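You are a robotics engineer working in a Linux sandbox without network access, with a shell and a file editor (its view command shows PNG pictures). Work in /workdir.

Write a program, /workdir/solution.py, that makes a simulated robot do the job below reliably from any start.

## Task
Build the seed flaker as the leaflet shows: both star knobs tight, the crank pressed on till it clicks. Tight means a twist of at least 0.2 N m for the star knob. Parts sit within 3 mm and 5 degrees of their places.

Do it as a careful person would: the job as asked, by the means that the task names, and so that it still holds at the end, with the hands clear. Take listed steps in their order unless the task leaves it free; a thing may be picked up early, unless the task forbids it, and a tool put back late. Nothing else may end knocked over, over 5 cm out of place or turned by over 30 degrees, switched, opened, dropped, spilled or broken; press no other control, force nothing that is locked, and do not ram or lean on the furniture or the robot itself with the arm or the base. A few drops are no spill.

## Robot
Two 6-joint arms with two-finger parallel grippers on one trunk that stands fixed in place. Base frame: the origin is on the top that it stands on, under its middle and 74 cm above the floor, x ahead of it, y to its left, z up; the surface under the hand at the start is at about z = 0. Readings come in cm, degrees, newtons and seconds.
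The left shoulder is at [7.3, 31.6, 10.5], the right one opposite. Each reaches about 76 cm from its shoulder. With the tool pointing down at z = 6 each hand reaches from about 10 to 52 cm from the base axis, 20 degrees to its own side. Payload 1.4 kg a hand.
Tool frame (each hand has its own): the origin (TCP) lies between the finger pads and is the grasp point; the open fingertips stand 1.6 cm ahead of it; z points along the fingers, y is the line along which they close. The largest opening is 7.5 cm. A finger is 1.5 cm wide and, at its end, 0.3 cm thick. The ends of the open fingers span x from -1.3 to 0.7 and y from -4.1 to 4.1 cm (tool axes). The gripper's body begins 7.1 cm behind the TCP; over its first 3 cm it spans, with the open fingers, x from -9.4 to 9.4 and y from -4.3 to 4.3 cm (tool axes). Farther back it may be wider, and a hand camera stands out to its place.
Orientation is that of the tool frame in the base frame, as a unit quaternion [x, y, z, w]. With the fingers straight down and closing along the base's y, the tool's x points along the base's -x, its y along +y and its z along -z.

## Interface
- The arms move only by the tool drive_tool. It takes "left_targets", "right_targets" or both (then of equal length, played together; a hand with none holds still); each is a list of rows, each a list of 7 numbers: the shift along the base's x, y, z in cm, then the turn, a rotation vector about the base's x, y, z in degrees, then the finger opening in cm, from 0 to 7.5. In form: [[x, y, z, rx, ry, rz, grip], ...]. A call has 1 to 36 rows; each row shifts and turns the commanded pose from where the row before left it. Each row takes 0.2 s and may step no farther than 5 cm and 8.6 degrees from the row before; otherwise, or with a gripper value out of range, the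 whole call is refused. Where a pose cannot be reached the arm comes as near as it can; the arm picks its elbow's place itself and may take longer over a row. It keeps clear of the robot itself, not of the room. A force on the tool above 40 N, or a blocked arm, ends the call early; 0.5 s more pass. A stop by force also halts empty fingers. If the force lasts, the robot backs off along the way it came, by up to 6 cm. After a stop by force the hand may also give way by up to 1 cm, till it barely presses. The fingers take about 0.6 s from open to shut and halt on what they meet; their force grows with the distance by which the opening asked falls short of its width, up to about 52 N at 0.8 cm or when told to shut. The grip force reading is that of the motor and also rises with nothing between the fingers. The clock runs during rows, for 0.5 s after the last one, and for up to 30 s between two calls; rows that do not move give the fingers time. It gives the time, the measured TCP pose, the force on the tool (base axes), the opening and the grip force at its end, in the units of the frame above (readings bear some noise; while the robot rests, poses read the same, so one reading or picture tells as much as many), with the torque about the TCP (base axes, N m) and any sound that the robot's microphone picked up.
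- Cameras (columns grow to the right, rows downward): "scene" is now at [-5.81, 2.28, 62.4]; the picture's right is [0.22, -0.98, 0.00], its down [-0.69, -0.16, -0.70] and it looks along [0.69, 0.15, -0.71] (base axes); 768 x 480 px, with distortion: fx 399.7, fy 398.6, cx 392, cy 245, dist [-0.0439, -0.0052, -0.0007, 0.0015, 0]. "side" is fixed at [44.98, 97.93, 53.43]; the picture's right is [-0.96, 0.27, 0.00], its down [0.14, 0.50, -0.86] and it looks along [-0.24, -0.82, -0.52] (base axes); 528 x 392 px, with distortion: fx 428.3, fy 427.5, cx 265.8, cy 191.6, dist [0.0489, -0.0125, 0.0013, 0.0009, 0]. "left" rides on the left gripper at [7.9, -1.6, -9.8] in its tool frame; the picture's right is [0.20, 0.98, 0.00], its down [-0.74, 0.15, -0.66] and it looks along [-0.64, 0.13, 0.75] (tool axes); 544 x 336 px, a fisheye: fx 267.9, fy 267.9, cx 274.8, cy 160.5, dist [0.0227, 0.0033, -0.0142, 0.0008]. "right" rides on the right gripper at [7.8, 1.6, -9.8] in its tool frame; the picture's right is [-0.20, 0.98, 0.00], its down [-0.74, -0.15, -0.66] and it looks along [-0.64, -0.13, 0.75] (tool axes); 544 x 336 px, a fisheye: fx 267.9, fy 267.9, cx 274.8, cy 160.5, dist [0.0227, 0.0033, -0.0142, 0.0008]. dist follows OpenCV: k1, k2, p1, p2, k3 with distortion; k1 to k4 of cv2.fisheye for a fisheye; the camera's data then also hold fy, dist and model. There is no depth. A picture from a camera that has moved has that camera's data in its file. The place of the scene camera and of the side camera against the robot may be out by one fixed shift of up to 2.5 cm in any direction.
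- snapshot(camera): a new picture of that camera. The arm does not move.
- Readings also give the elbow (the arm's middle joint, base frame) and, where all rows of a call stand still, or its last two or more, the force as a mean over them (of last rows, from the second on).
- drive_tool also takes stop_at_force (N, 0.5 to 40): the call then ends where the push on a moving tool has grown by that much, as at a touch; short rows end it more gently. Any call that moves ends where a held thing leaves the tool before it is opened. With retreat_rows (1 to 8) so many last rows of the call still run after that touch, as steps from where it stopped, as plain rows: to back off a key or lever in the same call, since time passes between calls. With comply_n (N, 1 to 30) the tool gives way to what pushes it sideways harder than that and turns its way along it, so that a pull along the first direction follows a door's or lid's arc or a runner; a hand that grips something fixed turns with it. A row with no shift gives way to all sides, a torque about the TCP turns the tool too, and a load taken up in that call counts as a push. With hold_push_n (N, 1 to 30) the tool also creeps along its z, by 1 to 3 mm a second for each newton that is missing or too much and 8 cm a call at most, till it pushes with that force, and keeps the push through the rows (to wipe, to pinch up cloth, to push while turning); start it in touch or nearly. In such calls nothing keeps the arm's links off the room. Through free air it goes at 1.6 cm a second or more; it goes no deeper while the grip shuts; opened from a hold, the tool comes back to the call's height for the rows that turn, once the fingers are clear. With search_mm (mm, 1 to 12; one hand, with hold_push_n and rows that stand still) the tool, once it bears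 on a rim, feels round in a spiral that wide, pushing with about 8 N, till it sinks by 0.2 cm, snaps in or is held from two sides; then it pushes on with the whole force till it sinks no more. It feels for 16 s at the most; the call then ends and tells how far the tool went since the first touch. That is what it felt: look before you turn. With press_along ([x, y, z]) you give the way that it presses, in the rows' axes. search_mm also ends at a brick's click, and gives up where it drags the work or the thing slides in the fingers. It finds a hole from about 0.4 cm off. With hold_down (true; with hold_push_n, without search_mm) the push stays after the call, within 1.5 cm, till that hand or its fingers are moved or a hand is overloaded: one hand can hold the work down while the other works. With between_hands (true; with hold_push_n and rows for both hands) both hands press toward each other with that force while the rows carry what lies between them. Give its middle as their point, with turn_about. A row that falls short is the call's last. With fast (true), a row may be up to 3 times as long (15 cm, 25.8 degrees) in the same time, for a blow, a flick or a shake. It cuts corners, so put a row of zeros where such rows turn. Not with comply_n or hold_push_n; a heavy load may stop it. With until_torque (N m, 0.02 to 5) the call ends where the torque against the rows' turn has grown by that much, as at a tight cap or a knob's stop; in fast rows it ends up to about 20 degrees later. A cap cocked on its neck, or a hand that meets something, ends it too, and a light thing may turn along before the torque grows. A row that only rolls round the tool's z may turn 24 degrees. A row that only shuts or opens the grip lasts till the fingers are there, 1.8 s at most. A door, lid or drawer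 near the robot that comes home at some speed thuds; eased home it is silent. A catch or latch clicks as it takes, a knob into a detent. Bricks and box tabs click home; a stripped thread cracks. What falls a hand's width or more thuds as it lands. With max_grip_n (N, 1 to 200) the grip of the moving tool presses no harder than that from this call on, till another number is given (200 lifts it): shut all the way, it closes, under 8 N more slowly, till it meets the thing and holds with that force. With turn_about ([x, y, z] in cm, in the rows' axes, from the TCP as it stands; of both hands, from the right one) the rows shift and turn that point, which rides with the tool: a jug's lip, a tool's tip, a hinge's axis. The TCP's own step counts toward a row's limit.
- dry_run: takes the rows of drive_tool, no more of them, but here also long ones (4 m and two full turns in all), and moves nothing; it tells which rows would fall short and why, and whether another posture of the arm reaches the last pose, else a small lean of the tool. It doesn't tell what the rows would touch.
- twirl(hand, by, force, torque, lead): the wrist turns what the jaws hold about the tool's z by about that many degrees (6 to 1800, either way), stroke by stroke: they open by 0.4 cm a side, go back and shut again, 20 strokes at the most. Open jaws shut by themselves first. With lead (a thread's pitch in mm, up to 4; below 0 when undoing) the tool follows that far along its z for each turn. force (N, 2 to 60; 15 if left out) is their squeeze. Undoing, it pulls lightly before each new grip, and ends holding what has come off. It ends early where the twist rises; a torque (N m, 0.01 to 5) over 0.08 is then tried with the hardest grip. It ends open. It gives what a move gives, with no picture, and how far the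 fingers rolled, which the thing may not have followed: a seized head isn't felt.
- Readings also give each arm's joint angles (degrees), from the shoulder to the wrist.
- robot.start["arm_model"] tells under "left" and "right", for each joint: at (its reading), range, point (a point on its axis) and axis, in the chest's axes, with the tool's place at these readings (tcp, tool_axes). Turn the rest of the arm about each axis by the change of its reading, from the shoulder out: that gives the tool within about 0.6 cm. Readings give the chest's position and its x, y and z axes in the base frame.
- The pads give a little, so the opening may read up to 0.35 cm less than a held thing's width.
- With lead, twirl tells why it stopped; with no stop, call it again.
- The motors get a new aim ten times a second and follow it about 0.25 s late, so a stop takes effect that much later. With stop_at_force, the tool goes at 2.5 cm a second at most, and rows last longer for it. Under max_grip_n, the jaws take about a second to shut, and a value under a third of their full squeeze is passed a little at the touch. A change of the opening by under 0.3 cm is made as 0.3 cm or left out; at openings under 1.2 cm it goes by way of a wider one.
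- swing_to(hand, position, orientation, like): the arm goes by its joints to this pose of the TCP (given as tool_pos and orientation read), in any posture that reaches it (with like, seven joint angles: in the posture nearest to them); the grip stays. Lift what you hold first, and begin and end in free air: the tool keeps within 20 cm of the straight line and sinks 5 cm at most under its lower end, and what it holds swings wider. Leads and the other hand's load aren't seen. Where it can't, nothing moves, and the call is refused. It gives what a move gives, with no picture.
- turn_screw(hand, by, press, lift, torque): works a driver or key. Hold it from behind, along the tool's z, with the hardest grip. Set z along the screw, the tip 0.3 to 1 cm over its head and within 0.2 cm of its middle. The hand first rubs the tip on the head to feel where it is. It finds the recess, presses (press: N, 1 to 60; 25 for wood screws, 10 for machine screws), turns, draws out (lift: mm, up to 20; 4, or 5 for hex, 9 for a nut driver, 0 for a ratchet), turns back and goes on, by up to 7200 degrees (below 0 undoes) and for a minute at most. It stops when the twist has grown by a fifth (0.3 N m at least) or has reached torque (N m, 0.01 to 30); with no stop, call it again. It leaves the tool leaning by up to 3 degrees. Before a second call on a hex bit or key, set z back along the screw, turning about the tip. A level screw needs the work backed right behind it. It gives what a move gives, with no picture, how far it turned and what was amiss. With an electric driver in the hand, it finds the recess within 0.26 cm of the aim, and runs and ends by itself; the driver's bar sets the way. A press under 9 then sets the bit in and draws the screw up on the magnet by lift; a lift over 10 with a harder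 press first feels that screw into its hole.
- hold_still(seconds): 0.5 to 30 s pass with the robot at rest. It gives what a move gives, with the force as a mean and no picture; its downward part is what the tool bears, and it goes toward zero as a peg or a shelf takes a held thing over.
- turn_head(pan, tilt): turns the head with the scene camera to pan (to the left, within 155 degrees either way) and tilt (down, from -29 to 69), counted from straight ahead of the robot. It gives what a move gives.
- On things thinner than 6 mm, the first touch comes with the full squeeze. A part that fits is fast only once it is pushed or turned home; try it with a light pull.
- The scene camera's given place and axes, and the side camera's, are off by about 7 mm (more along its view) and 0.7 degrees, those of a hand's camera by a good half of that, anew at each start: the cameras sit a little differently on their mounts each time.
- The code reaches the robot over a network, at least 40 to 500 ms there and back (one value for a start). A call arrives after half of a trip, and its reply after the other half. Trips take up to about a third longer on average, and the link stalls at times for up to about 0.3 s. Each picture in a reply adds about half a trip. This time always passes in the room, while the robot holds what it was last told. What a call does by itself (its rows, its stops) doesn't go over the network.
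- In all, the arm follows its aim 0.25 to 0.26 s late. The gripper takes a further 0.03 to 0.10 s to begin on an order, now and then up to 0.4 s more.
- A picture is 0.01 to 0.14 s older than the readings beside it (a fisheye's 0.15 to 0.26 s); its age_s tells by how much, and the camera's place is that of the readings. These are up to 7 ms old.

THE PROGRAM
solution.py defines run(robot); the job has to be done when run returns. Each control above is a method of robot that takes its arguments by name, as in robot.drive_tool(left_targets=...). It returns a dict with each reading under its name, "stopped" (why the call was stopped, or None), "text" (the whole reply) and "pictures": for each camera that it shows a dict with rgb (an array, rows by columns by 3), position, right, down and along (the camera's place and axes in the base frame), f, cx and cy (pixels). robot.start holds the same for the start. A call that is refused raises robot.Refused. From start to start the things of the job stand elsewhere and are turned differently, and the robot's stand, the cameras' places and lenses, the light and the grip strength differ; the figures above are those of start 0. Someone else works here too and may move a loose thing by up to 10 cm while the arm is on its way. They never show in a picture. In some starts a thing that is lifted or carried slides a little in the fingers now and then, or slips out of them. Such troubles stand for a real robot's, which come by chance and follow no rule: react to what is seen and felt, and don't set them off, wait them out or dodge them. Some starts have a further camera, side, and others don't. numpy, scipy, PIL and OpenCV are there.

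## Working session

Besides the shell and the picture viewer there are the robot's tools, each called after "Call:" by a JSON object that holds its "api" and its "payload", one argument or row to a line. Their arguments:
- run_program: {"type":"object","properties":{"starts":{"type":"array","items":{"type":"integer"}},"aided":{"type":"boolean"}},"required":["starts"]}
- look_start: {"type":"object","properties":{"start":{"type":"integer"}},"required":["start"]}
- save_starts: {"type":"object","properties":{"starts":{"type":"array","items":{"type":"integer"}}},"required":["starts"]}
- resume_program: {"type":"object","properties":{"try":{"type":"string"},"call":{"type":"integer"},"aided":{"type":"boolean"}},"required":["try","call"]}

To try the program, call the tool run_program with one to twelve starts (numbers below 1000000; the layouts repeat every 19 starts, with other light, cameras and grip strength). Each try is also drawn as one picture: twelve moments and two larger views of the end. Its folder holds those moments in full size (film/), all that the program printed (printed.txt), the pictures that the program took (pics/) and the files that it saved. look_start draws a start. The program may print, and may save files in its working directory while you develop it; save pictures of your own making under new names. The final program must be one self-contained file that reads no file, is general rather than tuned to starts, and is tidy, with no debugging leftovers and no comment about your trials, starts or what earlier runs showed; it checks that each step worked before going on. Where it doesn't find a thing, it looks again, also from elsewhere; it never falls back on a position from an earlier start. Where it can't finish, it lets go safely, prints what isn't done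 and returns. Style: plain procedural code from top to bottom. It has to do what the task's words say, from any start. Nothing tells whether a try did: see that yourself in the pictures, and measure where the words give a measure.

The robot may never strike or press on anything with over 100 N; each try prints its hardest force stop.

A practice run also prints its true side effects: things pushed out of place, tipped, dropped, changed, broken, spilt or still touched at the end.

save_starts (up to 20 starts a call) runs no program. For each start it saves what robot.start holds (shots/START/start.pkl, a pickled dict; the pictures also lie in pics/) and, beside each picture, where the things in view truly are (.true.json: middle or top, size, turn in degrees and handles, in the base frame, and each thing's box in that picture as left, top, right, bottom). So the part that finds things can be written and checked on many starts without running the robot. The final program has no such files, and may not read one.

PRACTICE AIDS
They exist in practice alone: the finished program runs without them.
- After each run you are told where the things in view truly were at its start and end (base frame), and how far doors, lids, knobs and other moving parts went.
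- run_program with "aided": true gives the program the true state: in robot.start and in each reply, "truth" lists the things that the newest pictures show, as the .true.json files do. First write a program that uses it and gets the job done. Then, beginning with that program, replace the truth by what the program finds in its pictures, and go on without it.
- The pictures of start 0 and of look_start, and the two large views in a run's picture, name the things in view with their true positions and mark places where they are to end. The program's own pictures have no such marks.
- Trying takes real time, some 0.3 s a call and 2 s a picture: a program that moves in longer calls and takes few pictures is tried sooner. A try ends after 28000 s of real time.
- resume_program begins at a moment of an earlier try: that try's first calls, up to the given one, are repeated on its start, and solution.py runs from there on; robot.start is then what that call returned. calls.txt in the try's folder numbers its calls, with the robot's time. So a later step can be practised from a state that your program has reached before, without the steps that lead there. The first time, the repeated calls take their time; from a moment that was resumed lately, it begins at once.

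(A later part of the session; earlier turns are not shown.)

Call:
{"api": "run_program", "payload": {
  "starts": [60,62,63,64,65,66,67,68,69,70]
}}

```text
start 60: the program ran to its end; ended at 2002 s after 737 calls; force stops 0; side effects: none; picture: runs/046_start60/film.png
truly, at the start (base frame, cm): flaker foot middle [41.4, 25.8, 1.3], turned -145.0 degrees; flaker side middle [43.9, 50.4, 7.0], turned -89.0 degrees; guard panel middle [41.1, 60.1, 3.4], turned -89.0 degrees; bearing block middle [32.4, 48.6, 1.9], turned -89.0 degrees; bearing block middle [26.4, 48.5, 1.9], turned -89.0 degrees; flaker side middle [44.1, 43.9, 7.0], turned 91.0 degrees; guard panel middle [46.6, 60.2, 3.4], turned -89.0 degrees; bearing block middle [32.6, 42.8, 1.9], turned -89.0 degrees; bearing block middle [26.6, 42.7, 1.9], turned -89.0 degrees; long roller middle [26.5, -0.1, 2.0], turned 0.0 degrees; short roller middle [33.2, 1.3, 2.0], turned 0.0 degrees; flaker top middle [29.7, 59.0, 1.9], turned -89.0 degrees; seed hopper middle [46.0, -18.1, 3.9], turned -90.0 degrees; hopper lid middle [34.8, -17.7, 2.1], turned -90.0 degrees; flake drawer middle [44.4, -6.6, 2.2], turned -90.0 degrees; star knob middle [26.0, -13.2, 1.2], turned -90.0 degrees
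truly, at the end (base frame, cm): flaker foot middle [33.8, 22.7, 1.3], turned -65.0 degrees; flaker side middle [32.1, 26.3, 7.6], turned -65.0 degrees; guard panel middle [37.3, 24.3, 9.4], turned 115.0 degrees; bearing block middle [30.6, 25.6, 11.0], turned -65.0 degrees; bearing block middle [34.0, 18.4, 11.0], turned -66.0 degrees; flaker side middle [35.5, 19.0, 7.6], turned 114.0 degrees; guard panel middle [30.3, 21.1, 9.4], turned 115.0 degrees; bearing block middle [33.6, 27.0, 10.9], turned -65.0 degrees; bearing block middle [37.0, 19.7, 10.9], turned -66.0 degrees; long roller middle [32.9, 20.7, 9.0], turned -155.0 degrees; short roller middle [35.3, 23.3, 9.0], turned 25.0 degrees; flaker top middle [33.9, 22.6, 13.0], turned -65.0 degrees; seed hopper middle [34.0, 22.6, 16.2], turned -1.0 degrees; hopper lid middle [34.1, 22.6, 20.7], turned -36.0 degrees; flake drawer middle [32.8, 22.3, 4.4], turned -65.0 degrees; star knob middle [32.1, 26.3, 14.3], turned -47.0 degrees
The knob 1 is tight at 0.41 N m.
The knob 2 is tight at 0.34 N m.
The crank has clicked on.
Trying again, as the fingers didn't close well on the hopper.
The seed flaker is built.

start 62: the program ran to its end; ended at 968 s after 210 calls; force stops 0; side effects: none; picture: runs/046_start62/film.png
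truly, at the start (base frame, cm): flaker foot middle [40.6, 15.4, 1.3], turned -165.0 degrees; flaker side middle [43.4, 45.9, 7.0], turned -88.0 degrees; guard panel middle [40.5, 55.5, 3.4], turned -88.0 degrees; bearing block middle [31.9, 44.0, 1.9], turned -88.0 degrees; bearing block middle [25.9, 43.7, 1.9], turned -88.0 degrees; flaker side middle [43.6, 39.4, 7.0], turned 92.0 degrees; guard panel middle [46.0, 55.7, 3.4], turned -88.0 degrees; bearing block middle [32.1, 38.2, 1.9], turned -88.0 degrees; bearing block middle [26.1, 38.0, 1.9], turned -88.0 degrees; long roller middle [26.5, -4.4, 2.0], turned 0.0 degrees; short roller middle [33.2, -3.0, 2.0], turned 0.0 degrees; flaker top middle [29.1, 54.4, 1.9], turned -88.0 degrees; seed hopper middle [48.3, -21.1, 3.9], turned 158.0 degrees; hopper lid middle [34.8, -22.0, 2.1], turned -90.0 degrees; flake drawer middle [44.4, -11.0, 2.2], turned -90.0 degrees; star knob middle [26.0, -17.5, 1.2], turned -90.0 degrees
truly, at the end (base frame, cm): flaker foot middle [30.1, 18.1, 1.3], turned -76.0 degrees; flaker side middle [51.4, 53.7, 1.8], turned 2.0 degrees; guard panel middle [40.5, 55.5, 3.4], turned -88.0 degrees; bearing block middle [31.9, 44.0, 1.9], turned -88.0 degrees; bearing block middle [25.9, 43.8, 1.9], turned -88.0 degrees; flaker side middle [43.6, 39.4, 7.0], turned 92.0 degrees; guard panel middle [45.8, 58.5, 3.4], turned -88.0 degrees; bearing block middle [32.1, 38.2, 1.9], turned -88.0 degrees; bearing block middle [26.1, 38.0, 1.9], turned -88.0 degrees; long roller middle [26.5, -4.4, 2.0], turned 0.0 degrees; short roller middle [33.2, -3.0, 2.0], turned 0.0 degrees; flaker top middle [29.1, 54.4, 1.9], turned -88.0 degrees; seed hopper middle [48.3, -21.1, 3.9], turned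 158.0 degrees; hopper lid middle [34.8, -22.0, 2.1], turned -90.0 degrees; flake drawer middle [44.4, -11.0, 2.2], turned -90.0 degrees; star knob middle [26.0, -17.5, 1.2], turned -90.0 degrees
Trying again, as an arm was stopped while on its way: stopped in row 6 (left hand): the held thing left the tool; the commanded pose is now the measured one.
Trying again, as the side 1 lies where no hand can take it.
Trying again, as the side 1 lies where no hand can take it.
Trying again, as the side 1 lies where no hand can take it.
Trying again, as the side 1 lies where no hand can take it.
Trying again, as the side 1 lies where no hand can take it.
Trying again, as the side 1 lies where no hand can take it.
Trying again, as the side 1 lies where no hand can take it.
Gave up: the side 1 lies where no hand can take it. Not fitted: side 1, side 2, short roller, long roller, block 1, block 2, block 3, block 4, panel 1, panel 2, top, knob 1, knob 2, crank, drawer, hopper, lid.

start 63: the program ran to its end; ended at 1653 s after 265 calls; force stops 0; side effects: none; picture: runs/046_start63/film.png
truly, at the start (base frame, cm): flaker foot middle [33.0, 27.6, 1.3], turned -175.0 degrees; flaker side middle [39.2, 48.3, 7.0], turned -91.0 degrees; guard panel middle [36.9, 58.1, 3.4], turned -91.0 degrees; bearing block middle [27.7, 47.0, 1.9], turned -91.0 degrees; bearing block middle [21.7, 47.1, 1.9], turned -91.0 degrees; flaker side middle [39.1, 41.8, 7.0], turned 89.0 degrees; guard panel middle [42.4, 58.0, 3.4], turned -91.0 degrees; bearing block middle [27.5, 41.2, 1.9], turned -91.0 degrees; bearing block middle [21.5, 41.3, 1.9], turned -91.0 degrees; long roller middle [21.5, 0.6, 2.0], turned 0.0 degrees; short roller middle [28.2, 2.0,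 2.0], turned 0.0 degrees; flaker top middle [25.4, 57.6, 1.9], turned -91.0 degrees; seed hopper middle [42.1, -15.9, 3.9], turned -19.0 degrees; hopper lid middle [29.8, -17.0, 2.1], turned -90.0 degrees; flake drawer middle [39.4, -6.0, 2.2], turned -90.0 degrees; star knob middle [21.0, -12.5, 1.2], turned -90.0 degrees
truly, at the end (base frame, cm): flaker foot middle [30.4, 22.6, 1.3], turned -70.0 degrees; flaker side middle [28.9, 26.7, 7.6], turned -70.0 degrees; guard panel middle [36.9, 58.0, 3.4], turned -91.0 degrees; bearing block middle [34.8, 44.0, 1.9], turned -93.0 degrees; bearing block middle [21.7, 47.1, 1.9], turned -91.0 degrees; flaker side middle [30.4, 22.3, 7.4], turned 110.0 degrees; guard panel middle [42.4, 57.9, 3.4], turned -91.0 degrees; bearing block middle [27.5, 41.2, 1.9], turned -91.0 degrees; bearing block middle [21.5, 41.3, 1.9], turned -91.0 degrees; long roller middle [21.5, 0.6, 2.0], turned 0.0 degrees; short roller middle [28.2, 2.0, 2.0], turned 0.0 degrees; flaker top middle [25.4, 57.5, 1.9], turned -91.0 degrees; seed hopper middle [42.1, -15.9, 3.9], turned -19.0 degrees; hopper lid middle [29.8, -17.0, 2.1], turned -90.0 degrees; flake drawer middle [39.4, -6.0, 2.2], turned -90.0 degrees; star knob middle [21.0, -12.5, 1.2], turned -90.0 degrees
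Trying again, as the side 2 has slipped.
Trying again, as the side 2 isn't where it seemed to be.
Trying again, as the side 2 is nowhere to be seen.
Trying again, as the side 2 isn't where it seemed to be.
Trying again, as the side 2 is nowhere to be seen.
Trying again, as the side 2 is nowhere to be seen.
Trying again, as the left arm finds no clear way.
Trying again, as the side 2 isn't where it was.
Gave up: the left arm finds no clear way. Not fitted: side 2, short roller, long roller, block 1, block 2, block 3, block 4, panel 1, panel 2, top, knob 1, knob 2, crank, drawer, hopper, lid.

start 64: the program ran to its end; ended at 1818 s after 729 calls; force stops 0; side effects: none; picture: runs/046_start64/film.png
truly, at the start (base frame, cm): flaker foot middle [39.8, 24.5, 1.3], turned -174.0 degrees; flaker side middle [43.9, 51.3, 7.0], turned -90.0 degrees; guard panel middle [41.4, 61.1, 3.4], turned -90.0 degrees; bearing block middle [32.4, 49.8, 1.9], turned -90.0 degrees; bearing block middle [26.4, 49.8, 1.9], turned -90.0 degrees; flaker side middle [43.9, 44.8, 7.0], turned 90.0 degrees; guard panel middle [46.9, 61.1, 3.4], turned -90.0 degrees; bearing block middle [32.4, 44.0, 1.9], turned -90.0 degrees; bearing block middle [26.4, 44.0, 1.9], turned -90.0 degrees; long roller middle [26.5, 0.6, 2.0], turned 0.0 degrees; short roller middle [33.2, 2.0, 2.0], turned 0.0 degrees; flaker top middle [29.9, 60.3, 1.9], turned -90.0 degrees; seed hopper middle [49.4, -15.9, 3.9], turned -173.0 degrees; hopper lid middle [34.8, -17.0, 2.1], turned -90.0 degrees; flake drawer middle [44.4, -6.0, 2.2], turned -90.0 degrees; star knob middle [26.0, -12.5, 1.2], turned -90.0 degrees
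truly, at the end (base frame, cm): flaker foot middle [32.1, 23.8, 1.3], turned -60.0 degrees; flaker side middle [30.1, 27.3, 7.6], turned -60.0 degrees; guard panel middle [35.4, 25.8, 9.4], turned 120.0 degrees; bearing block middle [28.7, 26.4, 11.0], turned -60.0 degrees; bearing block middle [32.7, 19.5, 11.0], turned -60.0 degrees; flaker side middle [34.1, 20.4, 7.6], turned 120.0 degrees; guard panel middle [28.7, 21.9, 9.4], turned 120.0 degrees; bearing block middle [31.5, 28.1, 10.9], turned -60.0 degrees; bearing block middle [35.6, 21.2, 10.9], turned -60.0 degrees; long roller middle [31.4, 21.8, 9.0], turned -150.0 degrees; short roller middle [33.5, 24.7, 9.0], turned -149.0 degrees; flaker top middle [32.2, 23.8, 13.0], turned -60.0 degrees; seed hopper middle [32.3, 23.8, 16.2], turned -143.0 degrees; hopper lid middle [32.2, 23.8, 20.7], turned -30.0 degrees; flake drawer middle [31.1, 23.3, 4.4], turned -60.0 degrees; star knob middle [30.1, 27.3, 14.3], turned -39.0 degrees
The knob 1 is tight at 0.35 N m.
Trying again, as the knob 2 isn't where it was.
Trying again, as an arm was stopped while on its way: left hand out of reach, approached as far as the arm can.
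Trying again, as an arm was stopped while reaching for the knob 2: left hand out of reach, approached as far as the arm can.
The knob 2 is tight at 0.34 N m.
The crank has clicked on.
The seed flaker is built.

start 65: the program ran to its end; ended at 2100 s after 789 calls; force stops 0; side effects: none; picture: runs/046_start65/film.png
truly, at the start (base frame, cm): flaker foot middle [35.3, 23.1, 1.3], turned -108.0 degrees; flaker side middle [38.7, 49.2, 7.0], turned -87.0 degrees; guard panel middle [35.7, 58.8, 3.4], turned -87.0 degrees; bearing block middle [27.3, 47.1, 1.9], turned -87.0 degrees; bearing block middle [21.3, 46.7, 1.9], turned -87.0 degrees; flaker side middle [39.1, 42.7, 7.0], turned 93.0 degrees; guard panel middle [41.2, 59.1, 3.4], turned -87.0 degrees; bearing block middle [27.6, 41.3, 1.9], turned -87.0 degrees; bearing block middle [21.7, 41.0, 1.9], turned -87.0 degrees; long roller middle [21.5, 0.6, 2.0], turned 0.0 degrees; short roller middle [28.2, 2.0, 2.0], turned 0.0 degrees; flaker top middle [24.3, 57.4, 1.9], turned -87.0 degrees; seed hopper middle [45.0, -18.6, 4.0], turned -95.0 degrees; hopper lid middle [29.8, -17.0, 2.1], turned -90.0 degrees; flake drawer middle [39.4, -6.0, 2.2], turned -90.0 degrees; star knob middle [21.0, -12.5, 1.2], turned -90.0 degrees
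truly, at the end (base frame, cm): flaker foot middle [32.3, 22.8, 1.3], turned -71.0 degrees; flaker side middle [31.1, 26.6, 7.6], turned -71.0 degrees; guard panel middle [36.1, 24.1, 9.4], turned 109.0 degrees; bearing block middle [29.6, 26.1, 10.9], turned -71.0 degrees; bearing block middle [32.1, 18.6, 10.9], turned -71.0 degrees; flaker side middle [33.7, 19.1, 7.6], turned 109.0 degrees; guard panel middle [28.7, 21.6, 9.4], turned 109.0 degrees; bearing block middle [32.7, 27.1, 10.9], turned -71.0 degrees; bearing block middle [35.3, 19.6, 10.9], turned -71.0 degrees; long roller middle [31.3, 21.0, 9.0], turned -161.0 degrees; short roller middle [34.0, 23.4, 9.0], turned -161.0 degrees; flaker top middle [32.5, 22.9, 13.0], turned -71.0 degrees; seed hopper middle [32.5, 22.9, 16.2], turned -80.0 degrees; hopper lid middle [32.6, 22.9, 20.7], turned -42.0 degrees; flake drawer middle [31.3, 22.5, 4.4], turned -71.0 degrees; star knob middle [31.1, 26.6, 14.3], turned -16.0 degrees
The knob 1 is tight at 0.34 N m.
The knob 2 is tight at 0.35 N m.
The crank has clicked on.
Trying again, as the hopper isn't where it was.
The seed flaker is built.

start 66: the program ran to its end; ended at 2312 s after 937 calls; force stops 0; side effects: none; picture: runs/046_start66/film.png
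truly, at the start (base frame, cm): flaker foot middle [39.4, 22.0, 1.3], turned 95.0 degrees; flaker side middle [43.5, 45.8, 7.0], turned -86.0 degrees; guard panel middle [40.4, 55.3, 3.4], turned -86.0 degrees; bearing block middle [32.1, 43.6, 1.9], turned -86.0 degrees; bearing block middle [26.1, 43.2, 1.9], turned -86.0 degrees; flaker side middle [43.9, 40.1, 7.0], turned 94.0 degrees; guard panel middle [45.9, 55.7, 3.4], turned -86.0 degrees; bearing block middle [32.5, 37.8, 1.9], turned -86.0 degrees; bearing block middle [26.5, 37.4, 1.9], turned -86.0 degrees; long roller middle [26.5, -4.4, 2.0], turned 0.0 degrees; short roller middle [33.2, -3.0, 2.0], turned 0.0 degrees; flaker top middle [29.0, 53.9, 1.9], turned -86.0 degrees; seed hopper middle [47.6, -21.2, 3.9], turned -14.0 degrees; hopper lid middle [34.8, -22.0, 2.1], turned -90.0 degrees; flake drawer middle [44.4, -11.0, 2.2], turned -90.0 degrees; star knob middle [35.4, -13.5, 1.2], turned 68.0 degrees
truly, at the end (base frame, cm): flaker foot middle [30.7, 18.0, 1.3], turned -73.0 degrees; flaker side middle [29.6, 21.8, 7.6], turned -73.0 degrees; guard panel middle [34.5, 19.2, 9.4], turned 107.0 degrees; bearing block middle [28.0, 21.3, 11.0], turned -73.0 degrees; bearing block middle [30.3, 13.7, 11.0], turned -74.0 degrees; flaker side middle [31.9, 14.2, 7.6], turned 106.0 degrees; guard panel middle [27.0, 16.9, 9.4], turned 107.0 degrees; bearing block middle [33.5, 14.7, 10.9], turned -74.0 degrees; bearing block middle [31.1, 22.3, 10.9], turned -73.0 degrees; long roller middle [29.6, 16.2, 9.0], turned -163.0 degrees; short roller middle [32.3, 18.6, 9.0], turned 17.0 degrees; flaker top middle [30.8, 18.0, 13.0], turned -75.0 degrees; seed hopper middle [30.8, 18.0,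 16.2], turned 60.0 degrees; hopper lid middle [30.9, 18.0, 20.7], turned -74.0 degrees; flake drawer middle [29.7, 17.7, 4.4], turned -73.0 degrees; star knob middle [31.9, 14.2, 14.3], turned 51.0 degrees
Trying again, as the side 1 sticks on its way in.
Trying again, as the panel 2 isn't where it was.
The knob 1 is tight at 0.34 N m.
The knob 2 is tight at 0.31 N m.
The crank has clicked on.
Trying again, as the drawer isn't where it was.
The seed flaker is built.

start 67: the program ran to its end; ended at 1994 s after 752 calls; force stops 0; side effects: none; picture: runs/046_start67/film.png
truly, at the start (base frame, cm): flaker foot middle [40.7, 18.1, 1.3], turned 106.0 degrees; flaker side middle [42.9, 44.7, 7.0], turned -82.0 degrees; guard panel middle [39.2, 54.0, 3.4], turned -82.0 degrees; bearing block middle [31.7, 41.7, 1.9], turned -82.0 degrees; bearing block middle [25.8, 40.9, 1.9], turned -82.0 degrees; flaker side middle [43.8, 38.3, 7.0], turned 98.0 degrees; guard panel middle [44.6, 54.8, 3.4], turned -82.0 degrees; bearing block middle [32.5, 36.0, 1.9], turned -82.0 degrees; bearing block middle [26.6, 35.2, 1.9], turned -82.0 degrees; long roller middle [26.5, -4.4, 2.0], turned 0.0 degrees; short roller middle [33.2, -3.0, 2.0], turned 0.0 degrees; flaker top middle [27.9, 51.8, 1.9], turned -82.0 degrees; seed hopper middle [49.0, -23.5, 3.9], turned 21.0 degrees; hopper lid middle [34.8, -22.0, 2.1], turned -90.0 degrees; flake drawer middle [44.4, -11.0, 2.2], turned -90.0 degrees; star knob middle [26.0, -17.5, 1.2], turned -90.0 degrees
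truly, at the end (base frame, cm): flaker foot middle [29.4, 17.2, 1.3], turned -64.0 degrees; flaker side middle [27.7, 20.7, 7.6], turned -65.0 degrees; guard panel middle [32.9, 18.8, 9.4], turned 116.0 degrees; bearing block middle [29.7, 12.8, 10.9], turned -64.0 degrees; bearing block middle [26.2, 20.0, 10.9], turned -65.0 degrees; flaker side middle [31.2, 13.6, 7.6], turned 116.0 degrees; guard panel middle [25.9, 15.5, 9.4], turned 116.0 degrees; bearing block middle [32.6, 14.3, 10.9], turned -64.0 degrees; bearing block middle [29.2, 21.4, 10.9], turned -64.0 degrees; long roller middle [28.6, 15.1, 9.0], turned -154.0 degrees; short roller middle [30.9, 17.9, 9.0], turned 26.0 degrees; flaker top middle [29.5, 17.2, 13.0], turned 116.0 degrees; seed hopper middle [29.6, 17.2, 16.2], turned 173.0 degrees; hopper lid middle [29.6, 17.1, 20.7], turned -94.0 degrees; flake drawer middle [28.4, 16.7, 4.4], turned -65.0 degrees; star knob middle [27.7, 20.7, 14.3], turned -10.0 degrees
The knob 1 is tight at 0.36 N m.
The knob 2 is tight at 0.36 N m.
The crank has clicked on.
The seed flaker is built.

start 68: the program ran to its end; ended at 2107 s after 800 calls; force stops 0; side effects: none; picture: runs/046_start68/film.png
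truly, at the start (base frame, cm): flaker foot middle [36.0, 21.5, 1.3], turned -97.0 degrees; flaker side middle [43.1, 43.9, 7.0], turned -91.0 degrees; guard panel middle [40.7, 53.6, 3.4], turned -91.0 degrees; bearing block middle [31.6, 42.5, 1.9], turned -91.0 degrees; bearing block middle [25.6, 42.5, 1.9], turned -91.0 degrees; flaker side middle [43.1, 37.3, 7.0], turned 89.0 degrees; guard panel middle [46.2, 53.6, 3.4], turned -91.0 degrees; bearing block middle [31.5, 36.7, 1.9], turned -91.0 degrees; bearing block middle [25.5, 36.7, 1.9], turned -91.0 degrees; long roller middle [26.5, -4.4, 2.0], turned 0.0 degrees; short roller middle [33.2, -3.0, 2.0], turned 0.0 degrees; flaker top middle [29.2, 53.0, 1.9], turned -91.0 degrees; seed hopper middle [48.3, -26.5, 4.0], turned 11.0 degrees; hopper lid middle [34.8, -22.0, 2.1], turned -90.0 degrees; flake drawer middle [44.4, -11.0, 2.2], turned -90.0 degrees; star knob middle [26.0, -17.5, 1.2], turned -90.0 degrees
truly, at the end (base frame, cm): flaker foot middle [32.9, 17.9, 1.3], turned -75.0 degrees; flaker side middle [31.9, 21.7, 7.6], turned -75.0 degrees; guard panel middle [36.7, 18.9, 9.4], turned 105.0 degrees; bearing block middle [35.6, 14.5, 10.9], turned -75.0 degrees; bearing block middle [30.3, 21.3, 11.0], turned -75.0 degrees; flaker side middle [34.0, 14.0, 7.6], turned 105.0 degrees; guard panel middle [29.2, 16.9, 9.4], turned 105.0 degrees; bearing block middle [33.5, 22.2, 10.9], turned -75.0 degrees; bearing block middle [32.4, 13.6, 10.9], turned -75.0 degrees; long roller middle [31.7, 16.1, 9.0], turned -165.0 degrees; short roller middle [34.5, 18.4, 9.0], turned -164.0 degrees; flaker top middle [33.0, 17.8, 13.0], turned -75.0 degrees; seed hopper middle [33.0, 17.7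, 16.2], turned 129.0 degrees; hopper lid middle [33.1, 17.7, 20.7], turned -75.0 degrees; flake drawer middle [31.8, 17.6, 4.4], turned -75.0 degrees; star knob middle [34.0, 14.0, 14.3], turned 32.0 degrees
Trying again, as an arm was stopped while lifting the top: stopped in row 5 (left hand): the held thing left the tool; the commanded pose is now the measured one.
The knob 1 is tight at 0.35 N m.
The knob 2 is tight at 0.35 N m.
The crank has clicked on.
The seed flaker is built.

start 69: the program ran to its end; ended at 1758 s after 730 calls; force stops 0; side effects: none; picture: runs/046_start69/film.png
truly, at the start (base frame, cm): flaker foot middle [40.6, 19.2, 1.3], turned -86.0 degrees; flaker side middle [43.9, 43.4, 7.0], turned -92.0 degrees; guard panel middle [41.6, 53.2, 3.4], turned -92.0 degrees; bearing block middle [32.3, 42.2, 1.9], turned -92.0 degrees; bearing block middle [26.3, 42.4, 1.9], turned -92.0 degrees; flaker side middle [43.7, 36.9, 7.0], turned 88.0 degrees; guard panel middle [47.1, 53.1, 3.4], turned -92.0 degrees; bearing block middle [32.2, 36.4, 1.9], turned -92.0 degrees; bearing block middle [26.2, 36.6, 1.9], turned -92.0 degrees; long roller middle [26.5, -4.4, 2.0], turned 0.0 degrees; short roller middle [33.2, -3.0, 2.0], turned 0.0 degrees; flaker top middle [30.1, 52.8, 1.9], turned -92.0 degrees; seed hopper middle [46.0, -22.5, 3.9], turned -90.0 degrees; hopper lid middle [34.8, -22.0, 2.1], turned -90.0 degrees; flake drawer middle [43.2, -10.7, 2.2], turned -90.0 degrees; star knob middle [26.0, -17.5, 1.2], turned -90.0 degrees
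truly, at the end (base frame, cm): flaker foot middle [33.6, 17.2, 1.3], turned -76.0 degrees; flaker side middle [32.6, 21.0, 7.6], turned -76.0 degrees; guard panel middle [37.3, 18.2, 9.4], turned 105.0 degrees; bearing block middle [36.3, 13.7, 10.9], turned -76.0 degrees; bearing block middle [33.0, 12.9, 11.0], turned -76.0 degrees; flaker side middle [34.6, 13.3, 7.6], turned 104.0 degrees; guard panel middle [29.8, 16.3, 9.4], turned 105.0 degrees; bearing block middle [34.2, 21.5, 10.9], turned -75.0 degrees; bearing block middle [31.0, 20.6, 11.0], turned -76.0 degrees; long roller middle [32.4, 15.4, 9.0], turned -165.0 degrees; short roller middle [35.2, 17.6, 9.0], turned 15.0 degrees; flaker top middle [33.7, 17.2, 13.0], turned -75.0 degrees; seed hopper middle [33.8, 17.2, 16.2], turned 16.0 degrees; hopper lid middle [33.8, 17.3, 20.7], turned -75.0 degrees; flake drawer middle [32.5, 17.0, 4.4], turned -76.0 degrees; star knob middle [34.6, 13.3, 14.3], turned 8.0 degrees
The knob 1 is tight at 0.34 N m.
The knob 2 is tight at 0.35 N m.
The crank has clicked on.
The seed flaker is built.

start 70: the program ran to its end; ended at 2720 s after 483 calls; force stops 0; side effects: none; picture: runs/046_start70/film.png
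truly, at the start (base frame, cm): flaker foot middle [37.9, 22.4, 1.3], turned 179.0 degrees; flaker side middle [44.5, 45.5, 7.0], turned -90.0 degrees; guard panel middle [42.0, 55.2, 3.4], turned -90.0 degrees; bearing block middle [33.0, 44.0, 1.9], turned -90.0 degrees; bearing block middle [27.0, 44.0, 1.9], turned -90.0 degrees; flaker side middle [44.5, 39.8, 7.0], turned 90.0 degrees; guard panel middle [47.5, 55.2, 3.4], turned -90.0 degrees; bearing block middle [33.0, 38.2, 1.9], turned -90.0 degrees; bearing block middle [27.0, 38.2, 1.9], turned -90.0 degrees; long roller middle [26.5, -4.4, 2.0], turned 0.0 degrees; short roller middle [33.2, -3.0, 2.0], turned 0.0 degrees; flaker top middle [30.5, 54.5, 1.9], turned -90.0 degrees; seed hopper middle [44.5, -25.7, 3.9], turned -171.0 degrees; hopper lid middle [34.8, -22.0, 2.1], turned -90.0 degrees; flake drawer middle [44.4, -11.0, 2.2], turned -90.0 degrees; star knob middle [35.3, -12.8, 1.2], turned -71.0 degrees
truly, at the end (base frame, cm): flaker foot middle [29.9, 17.3, 1.3], turned -79.0 degrees; flaker side middle [29.1, 21.3, 7.6], turned -79.0 degrees; guard panel middle [42.5, 53.6, 3.4], turned -92.0 degrees; bearing block middle [33.1, 42.6, 1.9], turned -92.0 degrees; bearing block middle [27.1, 42.8, 1.9], turned -92.0 degrees; flaker side middle [29.1, 13.4, 9.2], turned 129.0 degrees; guard panel middle [48.0, 53.5, 3.4], turned -92.0 degrees; bearing block middle [32.9, 36.8, 1.9], turned -92.0 degrees; bearing block middle [26.9, 37.0, 1.9], turned -92.0 degrees; long roller middle [26.5, -4.4, 2.0], turned 0.0 degrees; short roller middle [33.2, -3.0, 2.0], turned 0.0 degrees; flaker top middle [30.9, 53.2, 1.9], turned -92.0 degrees; seed hopper middle [44.5, -25.7, 3.9],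 turned -171.0 degrees; hopper lid middle [34.8, -22.0, 2.1], turned -90.0 degrees; flake drawer middle [44.4, -11.0, 2.2], turned -90.0 degrees; star knob middle [35.3, -12.8, 1.2], turned -71.0 degrees
Trying again, as the side 2 doesn't go in.
Trying again, as the side 2 is nowhere to be seen.
Trying again, as the side 2 is nowhere to be seen.
Trying again, as the side 2 is nowhere to be seen.
Trying again, as the side 2 is nowhere to be seen.
Trying again, as the side 2 is nowhere to be seen.
Trying again, as the side 2 is nowhere to be seen.
Trying again, as the side 2 is nowhere to be seen.
Gave up: the side 2 is nowhere to be seen. Not fitted: side 2, short roller, long roller, block 1, block 2, block 3, block 4, panel 1, panel 2, top, knob 1, knob 2, crank, drawer, hopper, lid.
```

```bash
cd /workdir; ls runs/046_start62 runs/046_start62/film runs/046_start62/pics | head -120; cat runs/046_start62/calls.txt | cut -c1-200 | sed -n 1,90p
```

```text
runs/046_start62:
calls.txt
film
film.png
pics
printed.txt
solution.py

runs/046_start62/film:
00_0s.png
01_33s.png
02_65s.png
03_89s.png
04_154s.png
05_201s.png
06_288s.png
07_394s.png
08_513s.png
09_620s.png
10_804s.png
11_968s.png

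runs/046_start62/pics:
000_left.json
000_left.png
000_right.json
000_right.png
000_scene.json
000_scene.png
000_side.json
000_side.png
005_scene.json
005_scene.png
011_left.json
011_left.png
016_left.json
016_left.png
019_left.json
019_left.png
022_left.json
022_left.png
028_right.json
028_right.png
031_right.json
031_right.png
034_right.json
034_right.png
037_left.json
037_left.png
039_left.json
039_left.png
042_left.json
042_left.png
045_left.json
045_left.png
047_right.json
047_right.png
051_left.json
051_left.png
053_left.json
053_left.png
068_left.json
068_left.png
071_left.json
071_left.png
073_left.json
073_left.png
084_left.json
084_left.png
086_left.json
086_left.png
089_left.json
089_left.png
091_left.json
091_left.png
094_left.json
094_left.png
096_left.json
096_left.png
101_left.json
101_left.png
103_left.json
103_left.png
105_left.json
105_left.png
108_left.json
108_left.png
110_left.json
110_left.png
113_left.json
113_left.png
115_left.json
115_left.png
117_left.json
117_left.png
122_left.json
122_left.png
124_left.json
124_left.png
126_left.json
126_left.png
129_left.json
129_left.png
131_left.json
131_left.png
134_left.json
134_left.png
136_left.json
136_left.png
138_left.json
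138_left.png
142_left.json
142_left.png
145_left.json
145_left.png
147_left.json
147_left.png
150_left.json
150_left.png
152_left.json
1 4.5 s drive_tool
2 8.8 s drive_tool
3 10.1 s turn_head
4 10.3 s snapshot
5 24.6 s drive_tool
6 32.8 s drive_tool
7 34.2 s drive_tool
8 34.4 s snapshot
9 45.0 s drive_tool
10 50.1 s drive_tool
11 50.4 s snapshot
12 57.2 s drive_tool
13 57.5 s snapshot
14 64.6 s drive_tool
15 64.9 s snapshot
16 74.0 s drive_tool
17 77.9 s drive_tool
18 81.9 s drive_tool
19 82.2 s snapshot
20 89.3 s drive_tool
21 89.5 s snapshot
22 97.5 s drive_tool
23 97.8 s snapshot
24 134.0 s drive_tool
25 134.3 s snapshot
26 141.0 s drive_tool
27 141.2 s snapshot
28 145.3 s drive_tool
29 145.5 s snapshot
30 153.8 s drive_tool
31 154.1 s snapshot
32 157.2 s drive_tool
33 157.5 s snapshot
34 161.4 s drive_tool
35 167.7 s drive_tool
36 167.9 s snapshot
37 172.2 s drive_tool
38 172.5 s snapshot
39 174.9 s drive_tool
40 176.6 s drive_tool
41 179.6 s drive_tool
42 181.7 s drive_tool
43 183.7 s drive_tool
44 185.7 s drive_tool
45 187.6 s drive_tool
46 188.8 s drive_tool
47 189.9 s drive_tool
48 191.1 s drive_tool
49 192.5 s drive_tool
50 194.2 s drive_tool
51 194.5 s snapshot
52 200.6 s drive_tool
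53 200.9 s snapshot
54 204.3 s drive_tool
55 204.6 s snapshot
56 207.8 s drive_tool
57 208.9 s drive_tool
58 210.7 s drive_tool
59 213.0 s drive_tool
60 214.2 s drive_tool
61 216.3 s drive_tool
62 223.5 s drive_tool
63 231.4 s drive_tool
64 231.7 s snapshot
65 236.4 s drive_tool
66 236.7 s snapshot
67 247.3 s drive_tool
68 247.5 s snapshot
69 253.1 s drive_tool
70 253.4 s snapshot
71 287.9 s drive_tool
72 288.1 s snapshot
73 292.9 s drive_tool
74 293.2 s snapshot
75 299.2 s drive_tool
76 301.4 s drive_tool
77 307.2 s drive_tool
78 307.4 s snapshot
79 312.5 s drive_tool
80 312.8 s snapshot
81 318.8 s drive_tool
82 319.0 s snapshot
83 332.1 s drive_tool
84 332.3 s snapshot
85 337.6 s drive_tool
86 337.8 s snapshot
87 369.7 s drive_tool
88 370.0 s snapshot
89 374.1 s drive_tool
90 374.4 s snapshot
```

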